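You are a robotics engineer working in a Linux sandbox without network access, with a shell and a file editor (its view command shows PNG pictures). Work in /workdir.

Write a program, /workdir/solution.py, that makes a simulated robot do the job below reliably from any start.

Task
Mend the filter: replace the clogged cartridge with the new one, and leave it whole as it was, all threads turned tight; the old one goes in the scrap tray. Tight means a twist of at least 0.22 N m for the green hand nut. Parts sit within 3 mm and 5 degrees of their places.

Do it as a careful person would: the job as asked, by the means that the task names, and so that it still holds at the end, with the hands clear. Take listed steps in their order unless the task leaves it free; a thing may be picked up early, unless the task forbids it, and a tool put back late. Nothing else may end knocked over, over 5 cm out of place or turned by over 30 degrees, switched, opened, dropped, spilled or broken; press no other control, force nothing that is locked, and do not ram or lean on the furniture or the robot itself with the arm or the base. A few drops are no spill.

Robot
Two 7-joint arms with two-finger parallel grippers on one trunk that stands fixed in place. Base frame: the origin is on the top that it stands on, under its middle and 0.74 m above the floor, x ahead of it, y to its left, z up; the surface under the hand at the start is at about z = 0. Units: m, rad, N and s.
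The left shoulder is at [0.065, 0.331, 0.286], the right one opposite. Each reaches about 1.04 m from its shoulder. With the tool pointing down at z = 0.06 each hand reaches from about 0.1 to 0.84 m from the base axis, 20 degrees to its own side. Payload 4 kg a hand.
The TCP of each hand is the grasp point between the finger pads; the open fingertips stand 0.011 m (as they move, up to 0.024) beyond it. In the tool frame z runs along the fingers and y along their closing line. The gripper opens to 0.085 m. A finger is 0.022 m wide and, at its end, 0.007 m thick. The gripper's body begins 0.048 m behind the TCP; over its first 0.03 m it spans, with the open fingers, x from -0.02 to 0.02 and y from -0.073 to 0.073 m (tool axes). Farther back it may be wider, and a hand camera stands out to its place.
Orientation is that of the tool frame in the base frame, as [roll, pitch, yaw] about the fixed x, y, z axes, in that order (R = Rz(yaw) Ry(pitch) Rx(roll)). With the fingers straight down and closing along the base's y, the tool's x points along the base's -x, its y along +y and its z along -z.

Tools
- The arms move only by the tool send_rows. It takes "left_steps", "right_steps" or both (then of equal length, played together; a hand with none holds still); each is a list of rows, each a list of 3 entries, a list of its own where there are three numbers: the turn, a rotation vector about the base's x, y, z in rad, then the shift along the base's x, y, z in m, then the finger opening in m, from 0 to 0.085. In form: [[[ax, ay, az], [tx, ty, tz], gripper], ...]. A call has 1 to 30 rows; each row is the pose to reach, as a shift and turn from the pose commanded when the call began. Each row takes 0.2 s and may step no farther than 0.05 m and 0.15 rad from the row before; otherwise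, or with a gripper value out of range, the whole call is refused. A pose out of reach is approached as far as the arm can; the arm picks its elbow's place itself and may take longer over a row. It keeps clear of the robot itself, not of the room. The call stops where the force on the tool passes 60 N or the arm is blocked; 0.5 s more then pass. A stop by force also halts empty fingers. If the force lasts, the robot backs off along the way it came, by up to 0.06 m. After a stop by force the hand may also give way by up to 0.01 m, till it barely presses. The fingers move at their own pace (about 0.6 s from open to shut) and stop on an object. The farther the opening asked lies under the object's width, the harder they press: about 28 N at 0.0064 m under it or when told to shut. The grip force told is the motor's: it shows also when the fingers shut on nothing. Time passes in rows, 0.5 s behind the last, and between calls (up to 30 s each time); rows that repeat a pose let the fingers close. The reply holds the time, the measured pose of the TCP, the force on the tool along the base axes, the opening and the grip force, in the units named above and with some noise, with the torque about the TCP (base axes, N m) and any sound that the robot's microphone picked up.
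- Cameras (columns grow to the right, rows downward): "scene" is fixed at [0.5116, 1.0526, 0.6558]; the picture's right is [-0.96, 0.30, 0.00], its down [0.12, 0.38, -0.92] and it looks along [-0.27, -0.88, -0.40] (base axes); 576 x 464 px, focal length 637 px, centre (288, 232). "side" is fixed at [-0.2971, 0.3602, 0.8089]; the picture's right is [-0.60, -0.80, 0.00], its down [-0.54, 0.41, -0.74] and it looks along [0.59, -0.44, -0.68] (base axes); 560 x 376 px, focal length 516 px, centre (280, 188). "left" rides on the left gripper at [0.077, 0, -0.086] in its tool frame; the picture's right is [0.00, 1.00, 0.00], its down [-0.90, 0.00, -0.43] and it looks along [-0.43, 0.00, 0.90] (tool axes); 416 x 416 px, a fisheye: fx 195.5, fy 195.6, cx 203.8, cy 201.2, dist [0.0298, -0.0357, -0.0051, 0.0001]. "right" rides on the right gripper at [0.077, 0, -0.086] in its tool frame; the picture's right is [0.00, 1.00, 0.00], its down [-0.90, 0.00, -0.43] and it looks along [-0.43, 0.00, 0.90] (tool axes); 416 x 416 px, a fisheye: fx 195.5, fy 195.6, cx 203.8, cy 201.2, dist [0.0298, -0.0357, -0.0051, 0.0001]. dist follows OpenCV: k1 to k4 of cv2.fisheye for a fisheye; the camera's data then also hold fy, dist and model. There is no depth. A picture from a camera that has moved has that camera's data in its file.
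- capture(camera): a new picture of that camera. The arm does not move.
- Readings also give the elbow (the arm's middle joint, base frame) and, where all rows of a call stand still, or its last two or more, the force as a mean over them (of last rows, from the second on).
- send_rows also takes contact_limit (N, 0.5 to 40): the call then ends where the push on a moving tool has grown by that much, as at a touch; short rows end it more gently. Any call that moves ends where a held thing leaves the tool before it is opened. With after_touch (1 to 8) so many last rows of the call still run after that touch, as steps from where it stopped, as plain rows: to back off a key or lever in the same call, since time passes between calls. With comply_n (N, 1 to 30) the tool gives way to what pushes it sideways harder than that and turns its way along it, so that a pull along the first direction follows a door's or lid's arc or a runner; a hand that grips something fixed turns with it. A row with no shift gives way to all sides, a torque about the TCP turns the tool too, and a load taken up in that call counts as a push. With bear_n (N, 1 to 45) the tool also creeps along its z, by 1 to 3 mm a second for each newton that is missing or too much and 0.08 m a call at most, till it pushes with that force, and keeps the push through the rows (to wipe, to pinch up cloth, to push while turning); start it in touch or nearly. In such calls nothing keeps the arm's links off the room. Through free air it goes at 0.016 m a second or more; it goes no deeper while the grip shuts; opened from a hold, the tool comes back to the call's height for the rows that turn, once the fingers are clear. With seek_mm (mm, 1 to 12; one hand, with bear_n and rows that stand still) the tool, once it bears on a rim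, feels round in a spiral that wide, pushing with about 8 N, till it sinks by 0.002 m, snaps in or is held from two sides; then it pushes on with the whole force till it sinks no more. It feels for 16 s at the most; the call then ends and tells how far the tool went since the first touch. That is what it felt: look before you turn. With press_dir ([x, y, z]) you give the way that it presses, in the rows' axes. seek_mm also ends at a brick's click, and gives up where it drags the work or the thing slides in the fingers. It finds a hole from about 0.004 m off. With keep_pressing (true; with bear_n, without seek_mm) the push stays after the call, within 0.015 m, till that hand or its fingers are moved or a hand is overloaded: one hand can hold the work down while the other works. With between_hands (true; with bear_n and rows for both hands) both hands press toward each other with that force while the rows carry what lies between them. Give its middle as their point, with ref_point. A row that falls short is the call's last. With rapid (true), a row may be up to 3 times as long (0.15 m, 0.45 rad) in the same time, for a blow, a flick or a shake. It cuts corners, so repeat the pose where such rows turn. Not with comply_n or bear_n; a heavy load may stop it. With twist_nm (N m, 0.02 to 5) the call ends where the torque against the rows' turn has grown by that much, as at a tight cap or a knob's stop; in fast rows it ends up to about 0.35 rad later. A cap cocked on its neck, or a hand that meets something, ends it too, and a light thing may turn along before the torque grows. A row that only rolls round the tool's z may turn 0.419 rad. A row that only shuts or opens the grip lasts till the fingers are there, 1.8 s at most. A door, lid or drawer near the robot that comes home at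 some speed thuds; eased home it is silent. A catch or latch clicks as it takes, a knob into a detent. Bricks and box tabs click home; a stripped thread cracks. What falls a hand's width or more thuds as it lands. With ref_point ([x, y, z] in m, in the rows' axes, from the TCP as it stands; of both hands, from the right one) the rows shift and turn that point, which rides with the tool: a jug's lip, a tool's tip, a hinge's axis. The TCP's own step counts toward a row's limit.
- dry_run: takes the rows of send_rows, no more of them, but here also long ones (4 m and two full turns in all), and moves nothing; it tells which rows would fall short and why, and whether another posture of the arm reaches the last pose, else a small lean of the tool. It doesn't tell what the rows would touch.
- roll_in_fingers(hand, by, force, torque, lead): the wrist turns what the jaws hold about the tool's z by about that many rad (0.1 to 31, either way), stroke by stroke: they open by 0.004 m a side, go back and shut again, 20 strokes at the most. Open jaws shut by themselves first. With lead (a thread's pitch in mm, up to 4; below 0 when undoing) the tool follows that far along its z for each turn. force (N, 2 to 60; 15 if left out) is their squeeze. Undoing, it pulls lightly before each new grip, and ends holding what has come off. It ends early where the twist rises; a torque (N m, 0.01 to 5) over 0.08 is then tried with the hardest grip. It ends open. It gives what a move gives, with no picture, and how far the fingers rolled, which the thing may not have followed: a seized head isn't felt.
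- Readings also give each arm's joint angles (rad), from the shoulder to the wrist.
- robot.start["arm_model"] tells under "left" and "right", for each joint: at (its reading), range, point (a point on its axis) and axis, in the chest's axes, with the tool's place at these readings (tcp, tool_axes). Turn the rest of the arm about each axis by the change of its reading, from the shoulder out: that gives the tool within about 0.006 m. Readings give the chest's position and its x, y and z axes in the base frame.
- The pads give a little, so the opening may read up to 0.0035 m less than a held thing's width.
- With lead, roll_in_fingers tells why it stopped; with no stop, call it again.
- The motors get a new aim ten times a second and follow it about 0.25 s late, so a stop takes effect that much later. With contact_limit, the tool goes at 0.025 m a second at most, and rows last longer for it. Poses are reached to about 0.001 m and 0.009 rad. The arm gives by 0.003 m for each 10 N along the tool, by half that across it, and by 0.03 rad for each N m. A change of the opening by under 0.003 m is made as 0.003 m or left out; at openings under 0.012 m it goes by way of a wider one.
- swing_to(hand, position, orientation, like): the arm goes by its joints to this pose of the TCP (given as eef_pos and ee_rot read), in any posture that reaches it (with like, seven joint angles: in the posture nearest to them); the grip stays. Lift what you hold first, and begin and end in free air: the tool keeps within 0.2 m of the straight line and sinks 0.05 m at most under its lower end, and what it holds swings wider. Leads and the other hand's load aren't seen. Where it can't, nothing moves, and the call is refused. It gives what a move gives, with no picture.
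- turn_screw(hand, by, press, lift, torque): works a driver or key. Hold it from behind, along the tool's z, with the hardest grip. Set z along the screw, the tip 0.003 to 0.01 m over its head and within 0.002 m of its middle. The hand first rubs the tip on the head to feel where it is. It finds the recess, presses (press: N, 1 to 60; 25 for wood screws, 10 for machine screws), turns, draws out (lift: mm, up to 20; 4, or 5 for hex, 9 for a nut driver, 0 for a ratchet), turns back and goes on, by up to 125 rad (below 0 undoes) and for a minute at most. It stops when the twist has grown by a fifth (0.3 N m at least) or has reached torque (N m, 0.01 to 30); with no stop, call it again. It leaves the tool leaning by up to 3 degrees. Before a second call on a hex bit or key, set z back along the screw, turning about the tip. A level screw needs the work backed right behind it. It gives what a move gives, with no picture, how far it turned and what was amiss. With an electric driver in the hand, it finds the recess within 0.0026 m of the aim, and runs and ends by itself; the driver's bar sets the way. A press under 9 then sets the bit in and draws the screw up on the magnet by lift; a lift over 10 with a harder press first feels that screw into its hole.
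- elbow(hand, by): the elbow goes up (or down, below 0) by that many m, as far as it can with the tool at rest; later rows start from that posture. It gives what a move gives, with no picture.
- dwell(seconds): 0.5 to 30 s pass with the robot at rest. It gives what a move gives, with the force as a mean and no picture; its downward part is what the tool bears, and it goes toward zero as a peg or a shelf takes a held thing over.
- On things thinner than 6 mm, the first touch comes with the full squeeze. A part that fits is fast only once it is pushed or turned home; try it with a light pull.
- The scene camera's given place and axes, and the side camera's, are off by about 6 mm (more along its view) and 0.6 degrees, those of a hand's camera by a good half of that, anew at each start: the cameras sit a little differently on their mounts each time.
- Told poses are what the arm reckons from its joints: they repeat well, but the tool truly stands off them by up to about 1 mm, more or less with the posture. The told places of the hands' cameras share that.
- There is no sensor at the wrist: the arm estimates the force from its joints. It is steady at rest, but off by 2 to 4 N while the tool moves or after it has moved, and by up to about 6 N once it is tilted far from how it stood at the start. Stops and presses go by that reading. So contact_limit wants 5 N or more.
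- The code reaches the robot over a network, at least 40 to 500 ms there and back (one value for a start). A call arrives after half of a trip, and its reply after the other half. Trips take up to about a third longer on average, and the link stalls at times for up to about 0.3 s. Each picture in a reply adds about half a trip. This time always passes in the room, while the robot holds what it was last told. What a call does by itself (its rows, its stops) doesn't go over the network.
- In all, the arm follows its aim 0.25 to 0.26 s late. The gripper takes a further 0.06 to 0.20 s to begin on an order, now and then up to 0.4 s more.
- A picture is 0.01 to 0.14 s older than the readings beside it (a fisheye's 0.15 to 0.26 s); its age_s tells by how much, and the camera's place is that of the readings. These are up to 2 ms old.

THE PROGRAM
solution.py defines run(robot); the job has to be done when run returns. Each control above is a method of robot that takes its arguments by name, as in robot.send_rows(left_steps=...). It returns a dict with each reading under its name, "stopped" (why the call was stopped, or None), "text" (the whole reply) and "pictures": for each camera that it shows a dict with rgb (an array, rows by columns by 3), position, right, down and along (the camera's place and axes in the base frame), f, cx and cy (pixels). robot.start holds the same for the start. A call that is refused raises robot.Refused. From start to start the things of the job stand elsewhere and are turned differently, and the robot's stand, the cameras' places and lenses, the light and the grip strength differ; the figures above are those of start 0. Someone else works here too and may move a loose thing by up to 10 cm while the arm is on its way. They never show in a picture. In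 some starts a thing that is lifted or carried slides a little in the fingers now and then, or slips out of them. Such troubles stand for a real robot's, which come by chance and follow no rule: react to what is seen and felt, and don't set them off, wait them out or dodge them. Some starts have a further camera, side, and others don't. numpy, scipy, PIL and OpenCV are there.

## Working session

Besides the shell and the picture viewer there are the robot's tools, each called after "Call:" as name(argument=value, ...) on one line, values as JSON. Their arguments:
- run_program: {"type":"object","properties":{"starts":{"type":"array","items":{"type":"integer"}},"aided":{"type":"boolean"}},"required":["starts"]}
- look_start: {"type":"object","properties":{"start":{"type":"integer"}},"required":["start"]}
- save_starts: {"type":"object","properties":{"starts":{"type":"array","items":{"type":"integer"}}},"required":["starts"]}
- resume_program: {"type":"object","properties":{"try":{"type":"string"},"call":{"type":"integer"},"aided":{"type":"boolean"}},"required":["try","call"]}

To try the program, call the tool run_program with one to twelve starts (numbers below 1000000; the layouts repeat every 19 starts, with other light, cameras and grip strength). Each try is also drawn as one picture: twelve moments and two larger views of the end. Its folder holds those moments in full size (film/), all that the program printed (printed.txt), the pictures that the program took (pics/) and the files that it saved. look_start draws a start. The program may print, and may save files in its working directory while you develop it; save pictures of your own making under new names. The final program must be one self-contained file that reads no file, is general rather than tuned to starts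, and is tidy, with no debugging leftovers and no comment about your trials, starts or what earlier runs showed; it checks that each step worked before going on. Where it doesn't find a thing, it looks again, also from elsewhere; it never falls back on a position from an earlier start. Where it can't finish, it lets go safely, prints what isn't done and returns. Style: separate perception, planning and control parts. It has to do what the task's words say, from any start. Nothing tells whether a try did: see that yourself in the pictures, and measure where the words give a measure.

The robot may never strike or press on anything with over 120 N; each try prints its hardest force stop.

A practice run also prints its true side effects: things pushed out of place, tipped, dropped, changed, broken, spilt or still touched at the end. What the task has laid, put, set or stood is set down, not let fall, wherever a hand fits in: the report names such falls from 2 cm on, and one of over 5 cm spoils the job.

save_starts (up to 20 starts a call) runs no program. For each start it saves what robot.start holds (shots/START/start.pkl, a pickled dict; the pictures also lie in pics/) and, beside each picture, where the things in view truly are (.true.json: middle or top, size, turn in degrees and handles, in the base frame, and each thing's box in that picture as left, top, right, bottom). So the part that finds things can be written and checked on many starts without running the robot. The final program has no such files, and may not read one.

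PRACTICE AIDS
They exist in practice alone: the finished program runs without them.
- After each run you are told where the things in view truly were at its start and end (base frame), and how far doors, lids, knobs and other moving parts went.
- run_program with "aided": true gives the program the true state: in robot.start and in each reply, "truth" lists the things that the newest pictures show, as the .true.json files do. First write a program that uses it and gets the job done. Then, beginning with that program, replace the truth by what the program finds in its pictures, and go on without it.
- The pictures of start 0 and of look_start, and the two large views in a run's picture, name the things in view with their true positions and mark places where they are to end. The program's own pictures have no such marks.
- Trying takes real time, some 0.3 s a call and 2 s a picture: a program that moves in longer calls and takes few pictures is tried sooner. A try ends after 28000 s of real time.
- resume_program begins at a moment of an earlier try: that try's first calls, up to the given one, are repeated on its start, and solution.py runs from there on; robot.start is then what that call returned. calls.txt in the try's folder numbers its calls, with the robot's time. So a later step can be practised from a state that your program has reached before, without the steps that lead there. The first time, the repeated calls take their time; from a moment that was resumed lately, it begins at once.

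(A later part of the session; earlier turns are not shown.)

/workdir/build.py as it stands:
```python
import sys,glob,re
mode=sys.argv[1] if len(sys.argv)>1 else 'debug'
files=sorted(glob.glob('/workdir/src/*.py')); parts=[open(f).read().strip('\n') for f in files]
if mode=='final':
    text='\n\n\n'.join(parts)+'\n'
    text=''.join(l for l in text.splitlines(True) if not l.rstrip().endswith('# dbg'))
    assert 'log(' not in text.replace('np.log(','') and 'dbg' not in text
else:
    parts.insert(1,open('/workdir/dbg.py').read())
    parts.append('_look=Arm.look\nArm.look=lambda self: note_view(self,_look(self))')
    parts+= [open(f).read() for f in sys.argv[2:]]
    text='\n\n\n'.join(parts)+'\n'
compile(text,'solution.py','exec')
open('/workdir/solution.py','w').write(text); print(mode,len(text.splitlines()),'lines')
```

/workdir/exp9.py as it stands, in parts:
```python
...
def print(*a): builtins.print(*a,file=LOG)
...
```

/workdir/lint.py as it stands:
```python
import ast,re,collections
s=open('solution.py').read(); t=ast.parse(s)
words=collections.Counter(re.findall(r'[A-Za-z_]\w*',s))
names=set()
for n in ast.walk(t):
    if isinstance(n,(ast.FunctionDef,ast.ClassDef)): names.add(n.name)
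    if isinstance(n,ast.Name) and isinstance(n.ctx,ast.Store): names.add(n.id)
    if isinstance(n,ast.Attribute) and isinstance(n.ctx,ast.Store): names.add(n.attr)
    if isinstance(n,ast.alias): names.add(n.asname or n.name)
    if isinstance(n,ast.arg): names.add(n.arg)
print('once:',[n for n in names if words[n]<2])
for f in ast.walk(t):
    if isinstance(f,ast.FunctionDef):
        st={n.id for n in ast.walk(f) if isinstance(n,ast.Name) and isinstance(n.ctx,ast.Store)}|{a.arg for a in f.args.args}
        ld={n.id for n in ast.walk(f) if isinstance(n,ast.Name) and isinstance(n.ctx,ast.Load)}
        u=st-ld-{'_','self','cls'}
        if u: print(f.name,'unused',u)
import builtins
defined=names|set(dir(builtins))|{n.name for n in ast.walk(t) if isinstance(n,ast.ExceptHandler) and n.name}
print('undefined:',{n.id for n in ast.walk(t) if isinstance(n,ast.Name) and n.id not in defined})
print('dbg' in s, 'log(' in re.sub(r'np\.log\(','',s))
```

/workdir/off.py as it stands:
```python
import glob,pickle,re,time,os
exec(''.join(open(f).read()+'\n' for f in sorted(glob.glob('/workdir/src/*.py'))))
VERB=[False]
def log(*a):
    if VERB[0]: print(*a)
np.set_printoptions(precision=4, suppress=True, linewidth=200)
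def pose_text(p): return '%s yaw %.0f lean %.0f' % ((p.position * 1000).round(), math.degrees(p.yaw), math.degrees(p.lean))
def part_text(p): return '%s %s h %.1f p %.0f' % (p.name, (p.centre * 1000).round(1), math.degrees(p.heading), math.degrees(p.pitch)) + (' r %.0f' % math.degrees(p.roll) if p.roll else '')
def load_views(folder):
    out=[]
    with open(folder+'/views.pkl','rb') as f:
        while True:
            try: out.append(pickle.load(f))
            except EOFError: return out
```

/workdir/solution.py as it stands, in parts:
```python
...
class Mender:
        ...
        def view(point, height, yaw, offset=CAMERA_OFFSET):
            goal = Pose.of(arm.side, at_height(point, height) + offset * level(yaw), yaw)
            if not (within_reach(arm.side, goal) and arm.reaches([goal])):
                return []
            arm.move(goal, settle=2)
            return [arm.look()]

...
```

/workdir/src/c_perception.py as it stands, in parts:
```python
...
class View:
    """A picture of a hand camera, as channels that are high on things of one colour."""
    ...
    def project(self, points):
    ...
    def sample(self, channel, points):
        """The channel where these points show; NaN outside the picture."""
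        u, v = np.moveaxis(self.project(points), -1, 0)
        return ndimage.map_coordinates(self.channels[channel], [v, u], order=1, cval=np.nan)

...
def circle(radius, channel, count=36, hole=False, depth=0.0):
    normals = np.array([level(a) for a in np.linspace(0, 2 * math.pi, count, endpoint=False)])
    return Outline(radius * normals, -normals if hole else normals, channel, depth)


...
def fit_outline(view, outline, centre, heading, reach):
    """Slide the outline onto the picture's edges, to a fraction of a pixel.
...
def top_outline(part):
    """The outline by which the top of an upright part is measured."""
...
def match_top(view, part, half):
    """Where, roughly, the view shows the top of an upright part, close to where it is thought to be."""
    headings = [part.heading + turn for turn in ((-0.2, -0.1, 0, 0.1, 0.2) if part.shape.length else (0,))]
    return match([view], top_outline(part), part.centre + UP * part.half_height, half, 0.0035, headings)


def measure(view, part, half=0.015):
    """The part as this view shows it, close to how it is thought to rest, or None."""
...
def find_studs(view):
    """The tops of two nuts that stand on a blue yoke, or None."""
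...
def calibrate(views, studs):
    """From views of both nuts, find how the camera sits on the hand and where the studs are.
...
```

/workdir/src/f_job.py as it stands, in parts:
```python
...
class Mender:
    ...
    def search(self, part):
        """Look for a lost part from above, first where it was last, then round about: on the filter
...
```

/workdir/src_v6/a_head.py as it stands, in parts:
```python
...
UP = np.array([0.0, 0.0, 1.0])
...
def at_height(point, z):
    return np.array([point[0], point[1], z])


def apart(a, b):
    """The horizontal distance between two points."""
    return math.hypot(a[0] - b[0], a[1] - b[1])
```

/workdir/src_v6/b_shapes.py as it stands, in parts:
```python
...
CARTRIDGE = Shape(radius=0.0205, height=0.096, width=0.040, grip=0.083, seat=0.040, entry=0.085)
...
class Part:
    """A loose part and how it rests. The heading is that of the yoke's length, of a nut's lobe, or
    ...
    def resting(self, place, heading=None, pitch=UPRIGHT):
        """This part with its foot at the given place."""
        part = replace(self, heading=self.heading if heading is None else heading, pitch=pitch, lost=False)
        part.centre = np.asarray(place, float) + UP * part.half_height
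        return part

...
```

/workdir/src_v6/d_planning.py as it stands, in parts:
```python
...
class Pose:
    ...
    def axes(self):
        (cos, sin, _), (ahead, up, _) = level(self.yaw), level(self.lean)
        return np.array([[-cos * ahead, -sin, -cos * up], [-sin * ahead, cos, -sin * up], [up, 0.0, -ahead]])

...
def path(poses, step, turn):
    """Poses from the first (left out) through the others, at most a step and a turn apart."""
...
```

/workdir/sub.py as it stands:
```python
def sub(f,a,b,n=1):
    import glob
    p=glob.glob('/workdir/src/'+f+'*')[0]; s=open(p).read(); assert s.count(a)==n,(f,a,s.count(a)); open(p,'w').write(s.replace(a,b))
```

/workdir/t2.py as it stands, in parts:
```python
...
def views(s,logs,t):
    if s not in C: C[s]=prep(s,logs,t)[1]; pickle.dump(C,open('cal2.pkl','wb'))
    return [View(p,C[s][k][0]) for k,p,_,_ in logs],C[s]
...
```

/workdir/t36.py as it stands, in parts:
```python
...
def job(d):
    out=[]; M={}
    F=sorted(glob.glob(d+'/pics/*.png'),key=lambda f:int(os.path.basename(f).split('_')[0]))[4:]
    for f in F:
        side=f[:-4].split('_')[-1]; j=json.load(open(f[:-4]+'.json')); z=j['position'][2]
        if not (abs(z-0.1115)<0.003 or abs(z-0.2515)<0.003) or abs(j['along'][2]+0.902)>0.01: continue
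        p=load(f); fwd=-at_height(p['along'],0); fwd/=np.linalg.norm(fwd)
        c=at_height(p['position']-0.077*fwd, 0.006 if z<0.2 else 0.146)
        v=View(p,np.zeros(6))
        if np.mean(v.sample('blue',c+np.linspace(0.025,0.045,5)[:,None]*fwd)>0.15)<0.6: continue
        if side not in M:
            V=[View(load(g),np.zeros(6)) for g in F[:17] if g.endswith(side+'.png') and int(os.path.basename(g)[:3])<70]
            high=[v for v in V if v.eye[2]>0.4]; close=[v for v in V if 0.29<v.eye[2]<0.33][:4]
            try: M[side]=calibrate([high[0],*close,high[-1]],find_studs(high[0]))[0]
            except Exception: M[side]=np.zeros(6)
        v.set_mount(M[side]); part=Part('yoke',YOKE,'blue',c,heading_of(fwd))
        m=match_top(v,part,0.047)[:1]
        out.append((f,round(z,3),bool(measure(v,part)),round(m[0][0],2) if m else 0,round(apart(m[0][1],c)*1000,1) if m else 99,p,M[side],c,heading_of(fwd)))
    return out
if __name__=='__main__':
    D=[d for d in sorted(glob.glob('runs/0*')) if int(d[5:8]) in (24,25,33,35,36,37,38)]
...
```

```bash
cd /workdir && cat > t37.py <<'EOF'
from off import *
import json, warnings; warnings.simplefilter('ignore')
from PIL import Image
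def load(f):
    p=json.load(open(f[:-4]+'.json')); p={k:(np.array(v) if isinstance(v,list) else v) for k,v in p.items()}; p['rgb']=np.array(Image.open(f).convert('RGB')); return p
def cal(d,side):
    F=sorted(glob.glob(d+'/pics/*.png'),key=lambda f:int(os.path.basename(f).split('_')[0]))[4:]
    V=[View(load(g),np.zeros(6)) for g in F[:17] if g.endswith(side+'.png') and int(os.path.basename(g)[:3])<=72]
    high=[v for v in V if v.eye[2]>0.4]; close=[v for v in V if 0.29<v.eye[2]<0.33][:4]
    return calibrate([high[0],*close,high[-1]],find_studs(high[0]))
if __name__=='__main__':
    d='runs/039_start212'; M,S=cal(d,'left'); print(M,S)
    new=Part('new',CARTRIDGE,'light',np.zeros(3)).resting(at_height(S.mean(0),CARTRIDGE.seat))
    VERB[0]=True; T=[]
    for n in (311,320,331,335,339,343,1064,1068,1072,1076,1080,1094,1121,1135):
        v=View(load(f'{d}/pics/{n:03d}_left.png'),M)
        r=measure(v,new); print(n,v.eye,r and part_text(r))
        ring = new.centre + circle(0.0115, 'x').points; body = ring + np.linspace(-0.02, 0.04, 5)[:, None, None] * new.axis
        print('    brown',np.median(v.sample('brown',body)))
        u,w=v.project(new.centre+UP*0.048).round().astype(int)
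        im=np.pad(v.picture['rgb'],((50,50),(50,50),(0,0)))[max(w,0):max(w,0)+100,max(u,0):max(u,0)+100]
        if im.shape[:2]==(100,100):
            im=cv2.resize(im[...,::-1],(300,300),interpolation=cv2.INTER_NEAREST); cv2.putText(im,str(n),(5,20),0,0.7,(0,0,255),2); T.append(im)
    while len(T)%5: T.append(np.zeros((300,300,3),np.uint8))
    cv2.imwrite('v/a.png',np.vstack([np.hstack(T[i:i+5]) for i in range(0,len(T),5)]))
EOF
python t37.py
```

```text
[ 0.0007  0.0037  0.001  -0.0032  0.0037  0.0001] [[ 0.1897 -0.0865  0.178 ]
 [ 0.1899  0.0255  0.178 ]]
311 [0.3372 0.0466 0.1711] None
    brown nan
      match new 1.0 [189.8 -30.5 136. ]
      fit light agree 1.00 swell 0.4 px 0.79
320 [ 0.2087 -0.1021  0.271 ] None
    brown 0.115926266
      match new 0.99 [189.8 -29.1 136. ]
      fit light agree 1.00 swell 0.1 px 0.69
331 [0.188  0.0275 0.2575] new [189.4 -30.1  88. ] h -0.0 p 0
    brown 0.0624436
      match new 1.0 [189.8 -30.5 136. ]
      fit light agree 1.00 swell 0.1 px 0.68
335 [ 0.1869 -0.0848  0.2572] new [189.8 -30.6  88. ] h 0.0 p 0
    brown 0.028327972
      match new 1.0 [189.8 -29.1 136. ]
      fit light agree 1.00 swell 0.2 px 0.85
339 [0.191  0.025  0.2926] new [189.5 -30.   88. ] h -0.0 p 0
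    brown 0.01179379
      match new 1.0 [189.8 -30.5 136. ]
      fit light agree 1.00 swell 0.4 px 0.85
343 [ 0.1918 -0.0844  0.294 ] None
    brown 0.11829901
      match new 0.99 [189.8 -29.1 136. ]
      fit light agree 1.00 swell 0.0 px 0.68
1064 [0.1886 0.0247 0.2577] new [189.4 -30.2  88. ] h 0.0 p 0
    brown 0.050291277
      match new 0.99 [189.8 -30.5 136. ]
      fit light agree 1.00 swell 0.2 px 0.67
1068 [ 0.1921 -0.084   0.2565] new [189.7 -30.7  88. ] h 0.0 p 0
    brown 0.038313743
      match new 1.0 [189.8 -29.1 136. ]
      fit light agree 1.00 swell 0.2 px 0.85
1072 [0.1903 0.0249 0.2932] new [189.5 -29.9  88. ] h 0.0 p 0
    brown 0.062738456
      match new 1.0 [189.8 -30.5 136. ]
      fit light agree 1.00 swell 0.4 px 0.85
1076 [ 0.1914 -0.084   0.2938] new [189.7 -30.6  88. ] h 0.0 p 0
    brown 0.086919196
      match new 0.99 [189.8 -30.5 136. ]
      fit light agree 1.00 swell 0.4 px 0.78
1080 [ 0.1529 -0.0944  0.2705] new [189.4 -30.9  88. ] h 0.0 p 0
    brown 0.03516432
      match new 0.99 [189.8 -31.9 136. ]
      fit light agree 1.00 swell 0.3 px 0.79
1094 [ 0.2086 -0.1025  0.2715] None
    brown 0.11573619
      match new 0.99 [189.8 -31.9 136. ]
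      fit light agree 1.00 swell 0.5 px 0.78
1121 [ 0.1526 -0.0939  0.2701] new [189.8 -31.3  88. ] h 0.0 p 0
    brown 0.07491729
      match new 1.0 [189.8 -30.5 136. ]
      fit light agree 1.00 swell 0.4 px 0.79
1135 [ 0.2065 -0.1031  0.2708] new [189.5 -30.8  88. ] h 0.0 p 0
    brown 0.08935342
```

View /workdir/v/a.png

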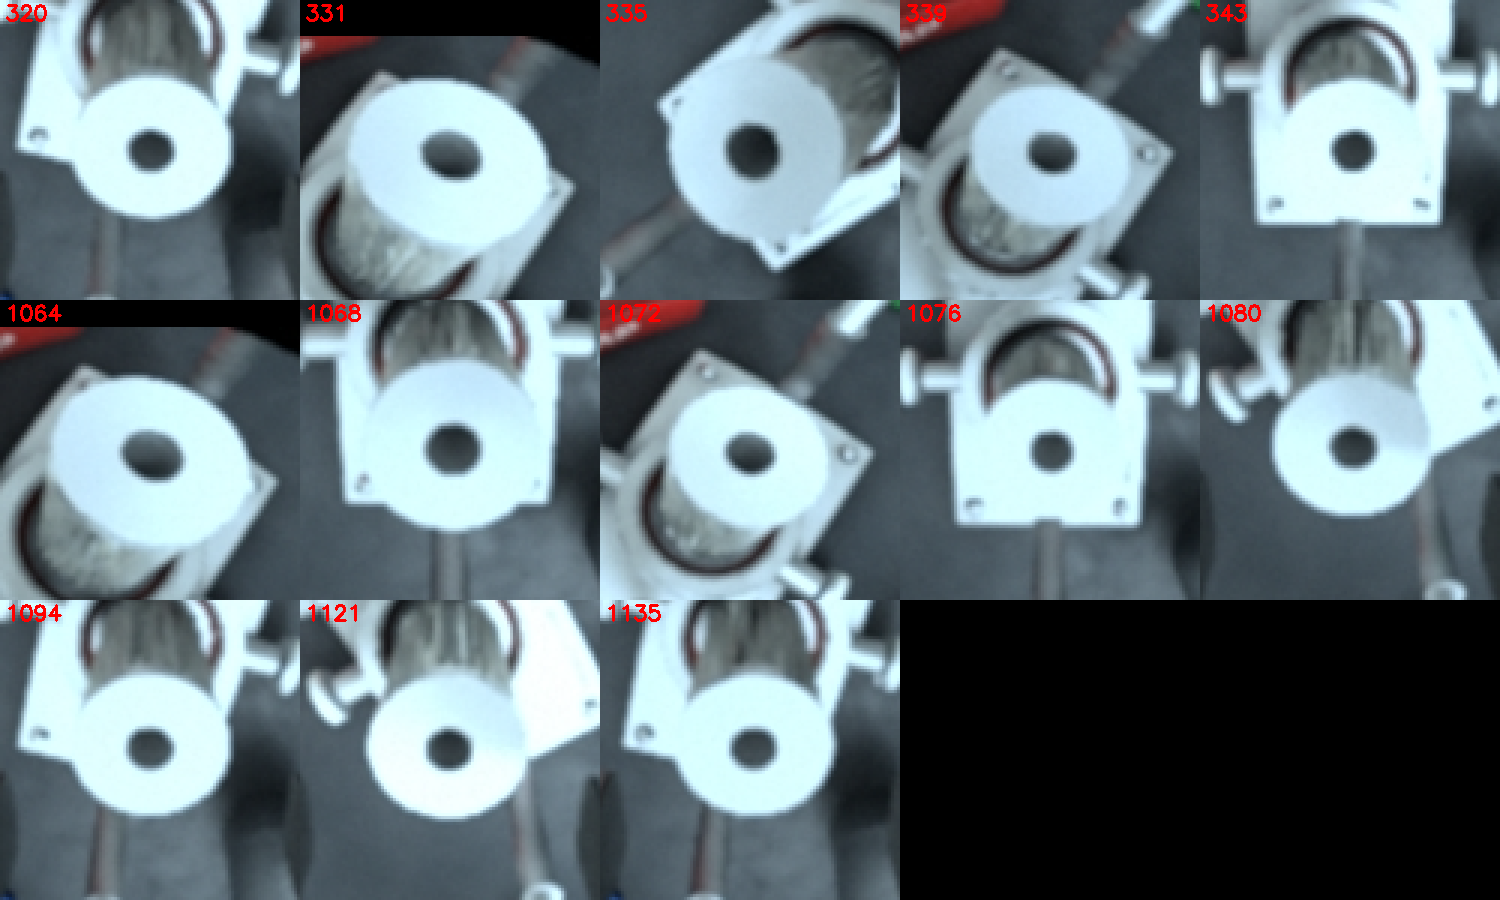

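```bash
cd /workdir && ls runs | tr '\n' ' ' | cut -c1-3000; echo; ls runs/*/views.pkl | wc -l; cat dbg.py; nproc; sed -n 255,330p runs/039_start212/calls.txt | cut -c1-200
```

```text
002_start0 003_start0 004_start0 005_start0 006_start0 007_start0 008_start0 009_start0 010_start19 010_start20 010_start21 010_start22 010_start23 010_start24 010_start25 010_start26 010_start27 010_start28 010_start29 010_start30 011_start31 011_start32 011_start33 011_start34 011_start35 011_start36 011_start37 011_start46 012_start38 012_start49 012_start52 012_start65 013_start35 013_start52 014_start39 014_start40 014_start41 014_start42 014_start43 014_start44 014_start45 014_start47 014_start54 014_start55 014_start71 014_start84 015_start40 015_start41 015_start43 015_start44 015_start45 015_start47 015_start48 015_start50 015_start53 015_start55 016_start40 016_start41 016_start43 016_start44 016_start45 016_start55 017_start100 017_start101 017_start102 017_start103 017_start104 017_start105 017_start106 017_start95 017_start96 017_start97 017_start98 017_start99 018_start45 019_start107 019_start108 019_start109 019_start110 019_start111 019_start112 019_start113 019_start114 019_start115 019_start116 019_start117 019_start118 020_start110 021_start110 022_start20 022_start22 022_start23 022_start27 022_start29 022_start32 022_start33 022_start36 023_start21 023_start23 023_start27 023_start33 023_start34 023_start36 024_start119 024_start120 024_start121 024_start122 024_start123 024_start124 024_start125 024_start126 024_start127 024_start128 024_start129 024_start130 025_start131 025_start132 025_start133 025_start134 025_start135 025_start136 025_start137 025_start138 025_start139 025_start140 025_start141 025_start142 026_start123 026_start141 027_start123 028_start141 029_start19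 029_start24 029_start25 029_start27 029_start30 029_start35 029_start36 029_start37 030_start37 031_start25 032_start20 032_start21 032_start22 032_start26 032_start28 032_start29 032_start31 032_start46 033_start143 033_start144 033_start145 033_start146 033_start147 033_start148 033_start149 033_start150 033_start151 033_start152 033_start153 033_start154 034_start146 035_start155 035_start156 035_start157 035_start158 035_start159 035_start160 035_start161 035_start162 035_start163 035_start164 035_start165 035_start166 036_start167 036_start168 036_start169 036_start170 036_start171 036_start172 036_start173 036_start174 036_start175 036_start176 036_start177 036_start178 037_start179 037_start180 037_start181 037_start182 037_start183 037_start184 037_start185 037_start186 037_start187 037_start188 037_start189 037_start190 038_start191 038_start192 038_start193 038_start194 038_start195 038_start196 038_start197 038_start198 038_start199 038_start200 038_start201 038_start202 039_start203 039_start204 039_start205 039_start206 039_start207 039_start208 039_start209 039_start210 039_start211 039_start212 039_start213 039_start214 

96
import pickle as _pickle, time as _time
_LOG = open('log.txt', 'w', buffering=1); _T0 = _time.time(); _STATE = {'clock': 0, 'truth': {}, 'n': 0, 'reply': None}
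np.set_printoptions(precision=4, suppress=True, linewidth=200)
def log(*a): print('%6.1f' % _STATE['clock'], *a, file=_LOG)
def pose_text(p): return '%s yaw %.0f lean %.0f' % ((p.position * 1000).round(1), math.degrees(p.yaw), math.degrees(p.lean))
def part_text(p): return '%s %s h %.1f p %.0f' % (p.name, (p.centre * 1000).round(1), math.degrees(p.heading), math.degrees(p.pitch)) + (' r %.0f' % math.degrees(p.roll) if p.roll else '')
def note_reply(arm, reply):
    _STATE['clock'] = reply.get('clock', 0); _STATE['reply'] = reply
    k = arm.side; text = reply.get('text', '')
    i = text.lower().find('sound'); snd = text[i:i + 90].replace('\n', ' ') if i >= 0 else ''
    print('%6.1f' % _STATE['clock'], '        .', k, pose_text(arm.pose), 'gap %.1f' % (arm.gap * 1000), 'gf', reply.get(k + '_gripper_force'), 'F', reply.get(k + '_ft_force'), 'tw %.3f' % arm.twist,
          'elb', arm.elbow.round(2), 'q7', reply[k + '_joint angles'][6], arm.stopped or '', snd, file=_LOG)
    for t in reply.get('truth', []) or []:
        if 'centre' not in t or t['name'] in ('filter leaflet',): continue
        row = (t['name'], tuple(t['centre']), t.get('tilt'), round(t.get('yaw', 0) / 3))
        if row not in _STATE['truth']:
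            _STATE['truth'][row] = 1; print('%6.1f' % _STATE['clock'], '        T', t['name'], t['centre'], 'yaw', t.get('yaw'), 'tilt', t.get('tilt'), file=_LOG)
def note_view(arm, view):
    _STATE['n'] += 1; log('        pic', _STATE['n'])
    with open('views.pkl', 'ab') as f: _pickle.dump(dict(n=_STATE['n'], side=arm.side, picture=view.picture, mount=arm.mount, position=arm.position, axes=arm.axes, gap=arm.gap, truth=_STATE['reply'].get('truth'), clock=_STATE['clock']), f)
    return view
2
255 534.3 s send_rows
256 537.6 s send_rows
257 539.0 s send_rows
258 540.6 s send_rows
259 540.8 s capture
260 543.1 s dry_run
261 544.5 s send_rows
262 547.6 s send_rows
263 547.9 s capture
264 551.2 s send_rows
265 552.4 s send_rows
266 553.9 s send_rows
267 554.2 s capture
268 554.7 s dry_run
269 556.5 s send_rows
270 559.6 s send_rows
271 561.2 s send_rows
272 562.5 s send_rows
273 567.1 s send_rows
274 568.5 s send_rows
275 570.0 s send_rows
276 570.3 s capture
277 571.8 s send_rows
278 572.9 s send_rows
279 573.3 s dry_run
280 574.2 s send_rows
281 576.2 s send_rows
282 576.4 s capture
283 578.1 s dry_run
284 579.0 s send_rows
285 581.2 s send_rows
286 581.4 s capture
287 582.0 s dry_run
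288 583.3 s send_rows
289 585.8 s send_rows
290 586.1 s capture
291 586.6 s dry_run
292 587.8 s send_rows
293 590.2 s send_rows
294 590.5 s capture
295 591.0 s dry_run
296 591.9 s send_rows
297 594.3 s send_rows
298 594.5 s capture
299 595.1 s dry_run
300 596.0 s send_rows
301 598.4 s send_rows
302 598.6 s capture
303 600.2 s dry_run
304 601.3 s send_rows
305 603.9 s send_rows
306 604.1 s capture
307 604.6 s dry_run
308 605.8 s send_rows
309 609.2 s send_rows
310 609.4 s capture
311 610.0 s dry_run
312 611.1 s send_rows
313 614.5 s send_rows
314 614.8 s capture
315 615.3 s dry_run
316 616.5 s send_rows
317 619.0 s send_rows
318 619.3 s capture
319 620.4 s dry_run
320 621.5 s send_rows
321 624.3 s send_rows
322 624.5 s capture
323 625.8 s dry_run
324 626.8 s send_rows
325 629.1 s send_rows
326 629.4 s capture
327 629.8 s dry_run
328 631.0 s send_rows
329 633.6 s send_rows
330 633.8 s capture
```

```bash
cd /workdir && cat > t38.py <<'EOF'
from t37 import *
from multiprocessing import Pool
def job(d):
    out=[]; M={}
    F=sorted(glob.glob(d+'/pics/*.png'),key=lambda f:int(os.path.basename(f).split('_')[0]))[4:]
    for f in F:
        n=int(os.path.basename(f).split('_')[0])
        if n<75: continue
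        side=f[:-4].split('_')[-1]; j=json.load(open(f[:-4]+'.json')); z=j['position'][2]
        if not (0.16<z<0.30) or abs(j['along'][2]+0.902)>0.01: continue
        p=load(f); fwd=-at_height(p['along'],0); fwd/=np.linalg.norm(fwd)
        if side not in M:
            try: M[side]=cal(d,side)
            except Exception: M[side]=None
        if not M[side]: continue
        mount,S=M[side]; c=p['position']-0.077*fwd
        seat=apart(c,S.mean(0))<0.07
        v=View(p,mount)
        if seat: c=S.mean(0)
        part=Part('c',CARTRIDGE,'light',c).resting(at_height(c,0.04 if seat else 0.002))
        if part.top>z-0.06: continue
        for share,place,h in match_top(v,part,0.01)[:1]:
            if share<0.85: continue
            fit=fit_outline(v,top_outline(part),place,h,0.004)
            if not fit: continue
            part=part.resting(at_height(fit[0],part.foot))
            if np.nanmean(v.sample('green',part.centre+UP*0.048+circle(0.012,'x').points))>0.1: continue
            if np.nanmean(v.sample('blue',part.centre+UP*0.048+circle(0.012,'x').points))>0.15: continue
            ring = part.centre + circle(0.0115, 'x').points; body = ring + np.linspace(-0.02, 0.04, 5)[:, None, None] * part.axis
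            out.append(dict(d=d,n=n,f=f,seat=seat,z=z,brown=float(np.median(v.sample('brown',body))),mount=mount,centre=part.centre))
    return out
if __name__=='__main__':
    D=[d for d in sorted(glob.glob('runs/0*')) if int(d[5:8]) in (24,25,33,35,36,37,38,39)]
    A=sum(Pool(2).map(job,D),[]); pickle.dump(A,open('/tmp/C.pkl','wb'))
    for d in D: print(d[5:],' '.join('%d%s:%.2f'%(a['n'],'s' if a['seat'] else 't',a['brown']) for a in A if a['d']==d)[:190])
EOF
time python t38.py
```

```text
024_start119 262s:-0.03 276t:-0.03 280s:0.33 284s:0.43 295t:0.36 303t:-0.02 307t:0.06 316s:-0.02 324t:-0.04 338s:-0.04
024_start120 276t:-0.01 281s:0.34 285s:0.43 296t:0.31 300t:0.01 304t:0.07 314s:0.00 318t:-0.01
024_start121 263s:-0.01 279t:-0.02 283s:0.29 287s:0.45 298t:0.31 305t:0.02 310t:0.08 319s:0.03 327t:-0.02 341s:-0.01
024_start122 279s:0.42 284s:0.35 296t:0.42 304t:0.04 308t:0.05 318s:0.01 339s:0.03
024_start123 260s:-0.01 275t:-0.02 279s:0.34 283s:0.41 295t:0.34 304t:0.01 308t:0.07 318s:0.01 325t:-0.03 376t:-0.01 391s:-0.00
024_start124 284s:0.36 289s:0.44 299t:0.38 308t:-0.02 312t:0.05 322s:-0.01 343s:0.04
024_start125 269s:-0.04 283t:-0.02 287s:0.29 291s:0.37 302t:0.38 306t:-0.07 311t:0.01 320s:-0.07 324t:-0.03 338s:-0.04 360t:-0.00
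024_start126 277t:0.04 281s:0.35 285s:0.41 296t:0.46 304t:0.02 308t:0.08 318s:0.01 339s:-0.00
024_start127 278t:0.00 282s:0.40 286s:0.43 298t:0.40 306t:0.00 310t:0.07 319s:-0.01 327t:0.01 341s:0.01
024_start128 278t:-0.02 282s:0.36 287s:0.41 297t:0.36 319t:0.02 323t:0.04 333s:-0.03
024_start129 281s:0.36 285s:0.44 297t:0.44 305t:-0.01 309t:0.06 319s:-0.01 326t:0.01 340s:-0.01
024_start130 291s:0.01 310s:0.30 314s:0.42 326t:0.26 335t:0.01 339t:0.04 348s:0.02 356t:0.02 370s:0.01
025_start131 300s:0.42 304s:0.40 314t:0.39 322t:-0.01 326t:0.03 336s:-0.01 357s:-0.02
025_start132 283s:0.34 288s:0.40 298t:0.39 306t:-0.00 310t:0.03 320s:-0.02 341s:-0.03
025_start133 266s:-0.02 281t:-0.02 285s:0.33 289s:0.42 300t:0.32 304t:-0.02 308t:0.07 318s:-0.04 322t:-0.04 336s:-0.01
025_start134 260s:-0.03 278s:0.35 283s:0.43 293t:0.30 298t:-0.03 302t:0.07 311s:-0.04 315t:0.01 329s:-0.03
025_start135 289s:0.06 303t:0.01 307s:0.33 311s:0.38 322t:0.40 326t:0.04 330t:0.05 340s:0.08 344t:0.02 358s:0.07
025_start136 265s:-0.00 280t:0.03 285s:0.32 289s:0.42 299t:0.37 304t:-0.02 308t:0.07 317s:-0.01 323t:0.03 336s:-0.00
025_start137 262s:-0.03 277t:0.01 281s:0.34 285s:0.43 297t:0.39 301t:-0.02 305t:0.08 315s:-0.04 319t:-0.01 333s:-0.03
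025_start138 263s:0.01 277t:-0.01 281s:0.34 286s:0.42 297t:0.42 305t:0.01 309t:0.06 319s:0.02 326t:-0.02
025_start139 260s:-0.04 275t:-0.03 280s:0.34 284s:0.45 295t:0.30 299t:-0.02 303t:0.07 313s:-0.04 317t:-0.03 331s:-0.02
025_start140 262s:-0.02 277t:-0.03 281s:0.34 285s:0.44 296t:0.38 303t:-0.01 308t:0.08 317s:-0.02 325t:-0.05 338s:-0.04
025_start141 285s:0.30 290s:0.37 300t:0.42 309t:0.00 313t:0.03 370t:0.01 374t:0.09 383s:-0.01 519t:0.07
025_start142 275t:0.01 279s:0.31 283s:0.41 295t:0.32 304t:0.03 308t:0.06 318s:0.03 325t:0.02 339s:0.03
033_start143 266s:-0.02 285s:0.36 290s:0.42 301t:0.38 310t:-0.01 314t:0.07 324s:0.01
033_start144 286s:0.34 290s:0.39 302t:0.43 306t:-0.04 311t:0.02 320s:0.02 324t:-0.01 338s:0.01
033_start145 264s:-0.01 279t:0.01 283s:0.31 288s:0.40 298t:0.46 306t:0.01 310t:0.08 320s:-0.00 327t:-0.02 341s:-0.01
033_start146 263s:-0.05 279t:-0.02 283s:0.33 287s:0.45 299t:0.28 306t:-0.01 311t:0.08 320s:-0.03 341s:-0.04
033_start147 262s:-0.05 277t:-0.05 281s:0.33 285s:0.40 296t:0.31 317t:0.01 321t:0.05 331s:-0.05 335t:-0.05 349s:-0.05
033_start148 265s:0.03 280t:-0.00 284s:0.39 288s:0.41 299t:0.46 307t:0.03 311t:0.06 321s:0.03 342s:0.04
033_start149 265s:-0.08 283s:0.25 288s:0.46 299t:0.17 308t:-0.10 312t:-0.02 322s:-0.07 329t:-0.04 343s:-0.08
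033_start150 282s:0.42 286s:0.40 298t:0.40 306t:-0.01 310t:0.03 320s:-0.01 341s:0.04
033_start151 283s:0.32 288s:0.45 299t:0.41 307t:-0.03 311t:0.05 321s:-0.05
033_start152 281s:0.21 285s:0.45 296t:0.20 305t:0.08 333s:-0.07
033_start153 260s:-0.03 274t:-0.01 278s:0.22 282s:0.42 293t:0.18 297t:-0.04 302t:0.09 309s:0.03 312s:-0.10 316t:-0.00 330s:-0.03
033_start154 267s:-0.02 286s:0.34 290s:0.44 301t:0.32 306t:-0.01 311t:0.08 320s:-0.02 324t:-0.03
035_start155 267s:0.00 283t:0.01 287s:0.31 291s:0.43 302t:0.35 306t:-0.01 310t:0.07 320s:-0.00 324t:0.01 338s:0.00
035_start156 262s:-0.00 278t:0.01 282s:0.36 286s:0.40 297t:0.41 302t:0.03 306t:0.07 318s:0.01 322t:0.01 336s:0.00
035_start157 264s:-0.01 278t:-0.03 283s:0.33 287s:0.44 298t:0.39 305t:-0.02 309t:0.06 319s:-0.02 326t:0.04 340s:-0.04
035_start158 283s:0.34 287s:0.43 298t:0.32 302t:-0.00 306t:0.06 316s:-0.01 334s:-0.01
035_start159 262s:0.00 277t:-0.02 281s:0.32 285s:0.39 296t:0.37 303t:-0.00 307t:0.06 317s:-0.01 325t:-0.02
035_start160 260s:0.03 279s:0.44 283s:0.43 294t:0.43 303t:-0.03 307t:0.03 317s:-0.03 338s:0.04
035_start161 262s:0.01 315s:0.01 329t:-0.01 334s:0.37 338s:0.42 349t:0.38 358t:0.02 362t:0.07 372s:0.02 379t:-0.00 393s:0.01
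035_start162 283s:0.37 287s:0.44 298t:0.39 307t:-0.07 311t:0.04 321s:-0.03
035_start163 265s:-0.01 279t:-0.01 284s:0.30 288s:0.38 299t:0.39 303t:-0.02 307t:0.04 316s:-0.02 321t:-0.00
035_start164 284s:0.35 288s:0.42 300t:0.46 307t:0.01 312t:0.07 321s:-0.01 342s:0.04
035_start165 277t:0.01 281s:0.27 285s:0.41 296t:0.28 303t:0.04 308t:0.08 317s:0.03 325t:0.01 338s:0.03
035_start166 260s:-0.02 280s:0.33 284s:0.39 295t:0.33 315t:-0.02 319t:0.06 329s:-0.02 347s:-0.01
036_start167 239t:-0.05 276t:0.03 280s:0.33 284s:0.40 296t:0.42 304t:0.03 308t:0.08 317s:0.03 339s:0.01 481t:-0.01
036_start168 261s:0.04 275t:0.05 280s:0.35 284s:0.43 294t:0.31 303t:0.07 307t:0.05 318s:0.04 325t:0.04 339s:0.04
036_start169 281s:0.21 285s:0.39 296t:0.36 304t:-0.03 309t:0.01 318s:-0.05 326t:0.02
036_start170 262s:0.00 278t:0.00 282s:0.26 286s:0.43 297t:0.40 304t:0.02 309t:0.06 318s:0.02 340s:0.00
036_start171 282s:0.33 287s:0.41 297t:0.33 302t:0.05 306t:0.07 315s:0.05
036_start172 258s:-0.01 273t:0.01 277s:0.32 281s:0.41 292t:0.28 297t:-0.01 301t:0.07 311s:-0.02 315t:0.02 329s:-0.01
036_start173 263s:0.01 283s:0.29 287s:0.38 298t:0.31 302t:0.01 306t:0.07 316s:0.03 320t:0.00 334s:0.02
036_start174 279t:0.04 283s:0.28 288s:0.40 298t:0.32 302t:0.02 307t:0.07 316s:0.04 335s:0.03
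036_start175 279t:-0.05 283s:0.30 288s:0.45 298t:0.33 303t:-0.06 307t:0.08 316s:-0.07 334s:-0.05
036_start176 303t:0.03 307s:0.30 311s:0.41 322t:0.34 329t:0.01 334t:0.08 343s:0.02 364s:0.02
036_start177 275t:0.04 281s:0.34 285s:0.44 297t:0.33 301t:-0.04 305t:0.07 315s:-0.06 319t:-0.06 333s:-0.03
036_start178 280t:-0.08 284s:0.27 288s:0.45 299t:0.29 306t:-0.05 311t:0.05 320s:-0.07 328t:-0.10 342s:-0.09
037_start179 283s:0.31 288s:0.37 298t:0.44 307t:0.02 311t:0.04 321s:0.01 342s:0.04
037_start180 283s:0.33 287s:0.43 299t:0.31 307t:0.01 311t:0.07 321s:0.01 328t:-0.00
037_start181 279t:-0.06 283s:0.30 288s:0.47 299t:0.23 308t:0.03 312t:0.06 322s:0.03 329t:-0.04
037_start182 285s:0.26 289s:0.40 300t:0.36 304t:-0.02 308t:0.03 318s:0.02 322t:0.00 336s:-0.00
037_start183 266s:-0.04 281t:-0.03 285s:0.31 290s:0.44 300t:0.49 308t:0.01 312t:0.11 322s:-0.01 329t:-0.04
037_start184 280t:-0.00 284s:0.34 288s:0.43 300t:0.33 307t:0.02 312t:0.08 321s:0.00 342s:-0.00
037_start185 261s:-0.01 276t:-0.01 280s:0.36 284s:0.40 296t:0.35 317t:0.01 321t:0.05 331s:-0.01 335t:-0.01 349s:-0.01
037_start186 283t:0.00 287s:0.34 291s:0.45 302t:0.45 309t:-0.00 313t:0.05 323s:-0.00 344s:-0.01
037_start187 262s:-0.01 276t:0.01 280s:0.33 284s:0.42 296t:0.28 305t:-0.02 309t:0.02 320s:-0.01 327t:0.00 341s:-0.01
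037_start188 264s:0.03 283s:0.41 288s:0.38 299t:0.41 308t:-0.05 312t:0.02 322s:-0.01 343s:0.03
037_start189 262s:0.01 277t:0.02 281s:0.31 285s:0.43 297t:0.41 304t:0.03 309t:0.08 318s:0.01 326t:0.02
037_start190 262s:-0.02 281s:0.34 285s:0.40 296t:0.39 300t:-0.00 304t:0.08 314s:-0.01
038_start191 262s:-0.01 278t:-0.02 282s:0.38 286s:0.44 298t:0.37 303t:-0.03 307t:0.05 317s:-0.02 321t:-0.03
038_start192 263s:-0.02 278t:-0.03 283s:0.28 287s:0.45 298t:0.27 302t:-0.03 306t:0.06 316s:0.01 320t:-0.03 334s:-0.01
038_start193 283t:-0.03 287s:0.29 292s:0.41 302t:0.36 307t:-0.02 311t:0.05 320s:-0.01 338s:-0.00
038_start194 281s:0.36 286s:0.44 296t:0.39 302t:0.01 306t:0.06 317s:-0.02 322t:-0.02
038_start195 266s:-0.02 286s:0.33 290s:0.44 301t:0.39 308t:-0.03 312t:0.05 322s:-0.05 330t:-0.06
038_start196 262s:0.05 277t:0.02 283s:0.36 287s:0.38 299t:0.36 303t:0.04 307t:0.05 317s:0.05 321t:0.02 335s:0.04
038_start197 268s:0.01 286s:0.31 290s:0.41 301t:0.30 309t:0.02 313t:0.06 323s:-0.00
038_start198 286s:0.42 291s:0.41 301t:0.42 310t:-0.02 314t:0.02 325s:-0.03
038_start199 276t:-0.02 281s:0.36 285s:0.41 296t:0.39 304t:0.03 308t:0.08 318s:0.01 325t:-0.01
038_start200 266s:-0.02 281t:-0.03 285s:0.35 290s:0.43 300t:0.38 309t:-0.03 313t:0.05 323s:-0.01 330t:-0.06 344s:-0.03
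038_start201 305t:-0.01 310s:0.45 314s:0.42 325t:0.36 329t:-0.01 333t:0.03 342s:-0.00
038_start202 264s:0.02 279t:0.03 284s:0.34 288s:0.43 299t:0.51 306t:0.01 310t:0.09 320s:-0.01 327t:0.03 486t:0.01
039_start203 276t:-0.02 280s:0.24 285s:0.41 295t:0.24 303t:0.00 307t:0.08 317s:-0.01 324t:-0.00 338s:-0.01
039_start204 280s:0.34 284s:0.43 295t:0.33 315t:0.01 319t:0.06 329s:-0.02 372s:0.00
039_start205 262s:0.03 277t:0.04 281s:0.36 285s:0.40 301s:0.45 305s:0.35 309s:0.40 320t:0.44 328t:0.02 332t:0.05 341s:0.04 349t:0.04 363s:0.03
039_start206 266s:-0.02 281t:-0.05 285s:0.37 289s:0.45 300t:0.35 308t:-0.06 313t:0.02 323s:-0.04 331t:0.02 345s:-0.04
039_start207 277t:0.03 281s:0.42 285s:0.37 296t:0.45 305t:0.04 309t:0.04 319s:0.02 327t:-0.00 340s:0.03
039_start208 268s:-0.03 282t:0.01 287s:0.33 291s:0.43 301t:0.41 309t:-0.01 313t:0.06 323s:-0.03 345s:-0.04
039_start209 281t:-0.01 286s:0.30 290s:0.39 302t:0.30 307t:0.02 311t:0.08 321s:0.02 325t:-0.00
039_start210 262s:-0.02 281s:0.31 285s:0.42 297t:0.23 301t:-0.03 305t:0.07 315s:-0.03 319t:0.03 333s:-0.02
039_start211 264s:-0.01 279t:-0.01 283s:0.36 287s:0.43 299t:0.38 303t:-0.01 307t:0.05 317s:-0.01 321t:-0.01 335s:0.00 408t:-0.00
039_start212 269s:0.03 283t:0.07 287s:0.33 292s:0.42 302t:0.38 307t:0.10 311t:0.08 320s:0.12 335s:0.03 343s:0.12 376s:0.08 418s:0.12 483s:0.02 488s:0.10 503s:0.11 528s:0.04 548s:0.06 691s:0.03 699s:0.09 
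039_start213 262s:-0.03 277t:-0.02 281s:0.34 285s:0.40 297t:0.40 301t:-0.01 305t:0.07 315s:-0.04 319t:-0.03 333s:-0.03
039_start214 259s:0.03 274t:0.01 278s:0.35 282s:0.41 294t:0.44 301t:0.01 305t:0.08 315s:0.04 322t:0.00 336s:0.04
real	2m6.117s
user	3m47.328s
sys	0m3.390s
```

```bash
cd /workdir && cat > t39.py <<'EOF'
from t37 import *
A=pickle.load(open('/tmp/C.pkl','rb'))
Q=(50,60,70,75,80,85,90)
def stats(v,part):
    ring = part.centre + circle(0.0115, 'x').points @ part.axes.T
    body = ring + np.linspace(-0.02, 0.04, 5)[:, None, None] * part.axis
    return np.percentile(v.sample('brown',body),Q)
R=[]
for a in A:
    v=View(load(a['f']),a['mount']); R.append((a['brown']>0.15,stats(v,Part('c',CARTRIDGE,'x',a['centre'])),a['f']))
# sightings in the logs of earlier tries
L=[]
for f in sorted(glob.glob('runs/*/views.pkl')):
    d=os.path.dirname(f)
    if not os.path.exists(d+'/log.txt'): continue
    V=None; n=0
    for line in open(d+'/log.txt'):
        m=re.search(r' pic (\d+)',line)
        if m: n=int(m[1]); continue
        m=re.search(r'(found|->) (clogged|new) cartridge \[([^\]]*)\] h (\S+) p (\S+)',line)
        if not m: continue
        if V is None: V={w['n']:w for w in load_views(d)}
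        part=Part('c',CARTRIDGE,'x',np.array(m[3].split(),float)/1000,math.radians(float(m[4])),math.radians(float(m[5])))
        for k in ((n,n-1) if m[1]=='found' else (n,)):
            if k in V: L.append((m[2]=='clogged',stats(View(V[k]['picture'],V[k]['mount']),part),f'{d} pic {k} {m[1]} p {m[5]}'))
pickle.dump((R,L),open('/tmp/D.pkl','wb'))
for name,S in (('final',R),('logs',L),('logs found',[x for x in L if 'found' in x[2]]),('logs lying',[x for x in L if not x[2].endswith('p 0')])):
    old=np.array([s for o,s,_ in S if o]); new=np.array([s for o,s,_ in S if not o])
    print(name,len(old),len(new))
    if len(old): print('  old min',np.nanmin(old,0).round(2),' 2%',np.nanpercentile(old,2,axis=0).round(2))
    if len(new): print('  new max',np.nanmax(new,0).round(2),' 98%',np.nanpercentile(new,98,axis=0).round(2))
for o,s,f in sorted([x for x in R+L if x[0]],key=lambda x:x[1][0])[:10]: print(o,s.round(2),f)
for o,s,f in sorted([x for x in R+L if not x[0]],key=lambda x:-np.nan_to_num(x[1][3]))[:10]: print(o,s.round(2),f)
EOF
time python t39.py
```

```text
final 291 578
  old min [0.17 0.27 0.33 0.35 0.37 0.38 0.4 ]  2% [0.23 0.32 0.37 0.39 0.4  0.41 0.43]
  new max [0.15 0.15 0.15 0.15 0.15 0.16 0.16]  98% [0.11 0.11 0.12 0.12 0.12 0.13 0.13]
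logs 258 271
  old min [0.2  0.31 0.32 0.34 0.36 0.37 0.38]  2% [0.24 0.32 0.36 0.37 0.38 0.39 0.4 ]
  new max [0.1  0.1  0.11 0.12 0.12 0.13 0.14]  98% [0.08 0.09 0.1  0.1  0.11 0.11 0.12]
logs found 14 42
  old min [0.36 0.38 0.38 0.39 0.41 0.44 0.45]  2% [0.38 0.39 0.4  0.4  0.42 0.44 0.46]
  new max [0.07 0.07 0.08 0.08 0.08 0.1  0.11]  98% [0.07 0.07 0.08 0.08 0.08 0.09 0.09]
logs lying 12 37
  old min [0.43 0.44 0.45 0.45 0.46 0.46 0.48]  2% [0.45 0.46 0.47 0.47 0.48 0.49 0.5 ]
  new max [0.07 0.07 0.08 0.08 0.08 0.08 0.09]  98% [0.07 0.07 0.08 0.08 0.08 0.08 0.09]
True [0.17 0.37 0.49 0.51 0.53 0.54 0.56] runs/033_start149/pics/299_left.png
True [0.18 0.37 0.48 0.51 0.52 0.55 0.57] runs/033_start153/pics/293_left.png
True [0.2  0.27 0.47 0.49 0.51 0.53 0.55] runs/033_start152/pics/296_left.png
True [0.2  0.4  0.46 0.5  0.53 0.56 0.58] runs/017_start101 pic 26 -> p 0
True [0.21 0.35 0.45 0.46 0.5  0.54 0.56] runs/017_start101 pic 23 -> p 0
True [0.21 0.27 0.45 0.49 0.5  0.51 0.54] runs/033_start152/pics/281_left.png
True [0.21 0.29 0.33 0.35 0.38 0.4  0.42] runs/036_start169/pics/281_right.png
True [0.22 0.34 0.42 0.44 0.46 0.47 0.48] runs/033_start153/pics/278_left.png
True [0.22 0.42 0.51 0.53 0.56 0.57 0.61] runs/014_start71 pic 27 -> p 0
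True [0.23 0.39 0.54 0.55 0.56 0.57 0.6 ] runs/037_start181/pics/299_left.png
False [0.15 0.15 0.15 0.15 0.15 0.15 0.15] runs/039_start212/pics/913_left.png
False [0.13 0.14 0.15 0.15 0.15 0.15 0.15] runs/039_start212/pics/736_left.png
False [0.11 0.13 0.15 0.15 0.15 0.15 0.15] runs/039_start212/pics/1152_left.png
False [0.12 0.13 0.14 0.14 0.14 0.15 0.15] runs/039_start212/pics/757_left.png
False [0.11 0.12 0.14 0.14 0.14 0.15 0.15] runs/039_start212/pics/503_left.png
False [0.12 0.13 0.14 0.14 0.14 0.14 0.14] runs/039_start212/pics/703_left.png
False [0.12 0.13 0.14 0.14 0.14 0.15 0.15] runs/039_start212/pics/418_left.png
False [0.1  0.11 0.12 0.13 0.14 0.15 0.15] runs/039_start212/pics/1109_left.png
False [0.12 0.12 0.13 0.13 0.13 0.13 0.14] runs/039_start212/pics/343_left.png
False [0.01 0.04 0.1  0.13 0.15 0.16 0.16] runs/039_start212/pics/1040_left.png
real	1m14.883s
user	1m3.277s
sys	0m8.925s
```

```bash
cd /workdir && cp -r src src_v7 && PYTHONPATH=. python - <<'EOF'
from sub import sub
sub('c','''(np.median(view.sample("brown", body)) > 0.11) == (part.colour == "brown")''','''(np.percentile(view.sample("brown", body), 80) > 0.25) == (part.colour == "brown")''')
sub('c','''"""Tell the two cartridges apart, and an upright nut from any other pale spot."""''','''"""Tell the two cartridges apart by their pleats, which their white caps partly hide; and an
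    upright nut from any other pale spot."""''')
EOF
python t37.py | grep -v '^  ' ; python build.py final && python lint.py; awk 'length>120' solution.py | wc -l; cp solution.py final_v5.py; diff final_v4.py final_v5.py
```

```text
[ 0.0007  0.0037  0.001  -0.0032  0.0037  0.0001] [[ 0.1897 -0.0865  0.178 ]
 [ 0.1899  0.0255  0.178 ]]
311 [0.3372 0.0466 0.1711] None
320 [ 0.2087 -0.1021  0.271 ] new [189.8 -30.9  88. ] h 0.0 p 0
331 [0.188  0.0275 0.2575] new [189.4 -30.1  88. ] h -0.0 p 0
335 [ 0.1869 -0.0848  0.2572] new [189.8 -30.6  88. ] h 0.0 p 0
339 [0.191  0.025  0.2926] new [189.5 -30.   88. ] h -0.0 p 0
343 [ 0.1918 -0.0844  0.294 ] new [189.5 -30.8  88. ] h 0.0 p 0
1064 [0.1886 0.0247 0.2577] new [189.4 -30.2  88. ] h 0.0 p 0
1068 [ 0.1921 -0.084   0.2565] new [189.7 -30.7  88. ] h 0.0 p 0
1072 [0.1903 0.0249 0.2932] new [189.5 -29.9  88. ] h 0.0 p 0
1076 [ 0.1914 -0.084   0.2938] new [189.7 -30.6  88. ] h 0.0 p 0
1080 [ 0.1529 -0.0944  0.2705] new [189.4 -30.9  88. ] h 0.0 p 0
1094 [ 0.2086 -0.1025  0.2715] new [190.1 -31.2  88. ] h 0.0 p 0
1121 [ 0.1526 -0.0939  0.2701] new [189.8 -31.3  88. ] h 0.0 p 0
1135 [ 0.2065 -0.1031  0.2708] new [189.5 -30.8  88. ] h 0.0 p 0
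final 1724 lines
once: ['__add__', 'run']
match unused {'total'}
undefined: set()
False False
0
449c449,450
<     """Tell the two cartridges apart, and an upright nut from any other pale spot."""
---
>     """Tell the two cartridges apart by their pleats, which their white caps partly hide; and an
>     upright nut from any other pale spot."""
455c456
<         return (np.median(view.sample("brown", body)) > 0.11) == (part.colour == "brown")
---
>         return (np.percentile(view.sample("brown", body), 80) > 0.25) == (part.colour == "brown")
```

Call:
run_program(starts=[212])

```text
start 212: the program ran to its end; ended at 1022 s after 513 calls; force stops 0; side effects: none; picture: runs/040_start212/film.png
truly, at the start (base frame, m): new cartridge middle [0.284, 0.1, 0.048], turned 138.0 degrees; filter bell middle [0.189, -0.03, 0.101], turned -90.0 degrees; clamp yoke middle [0.189, -0.03, 0.146], turned -90.0 degrees; green hand nut middle [0.189, 0.026, 0.165], turned -90.0 degrees; green hand nut middle [0.189, -0.086, 0.165], turned -90.0 degrees; scrap tray top [0.34, -0.118, 0.004], turned 57.0 degrees; filter leaflet middle [0.472, 0.208, 0.133], turned -87.0 degrees; scrap tray middle [0.34, -0.118, 0.018], turned -123.0 degrees
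truly, at the end (base frame, m): new cartridge middle [0.19, -0.03, 0.088], turned 108.0 degrees; filter bell middle [0.189, -0.03, 0.1], turned -75.0 degrees; clamp yoke middle [0.189, -0.03, 0.146], turned 90.0 degrees; green hand nut middle [0.189, 0.026, 0.165], turned 166.0 degrees; green hand nut middle [0.189, -0.086, 0.165], turned 170.0 degrees; clogged cartridge middle [0.338, -0.117, 0.052], turned -91.0 degrees; scrap tray top [0.34, -0.118, 0.004], turned 57.0 degrees
truly, parts that move: mailer right inner wall turns from 90 (shut) to 0 (open) degrees: 0 at the start, 0 to 0 on the way, 0 at the end; mailer right wall top turns from 90 (shut) to 0 (open) degrees: 0 at the start, 0 to 0 on the way, 0 at the end; mailer right lid wing turns from 90 (shut) to 0 (open) degrees: 0 at the start, 0 to 0 on the way, 0 at the end; mailer right back ear turns from 90 (shut) to 0 (open) degrees: 0 at the start, 0 to 0 on the way, 0 at the end
The filter is mended.
```

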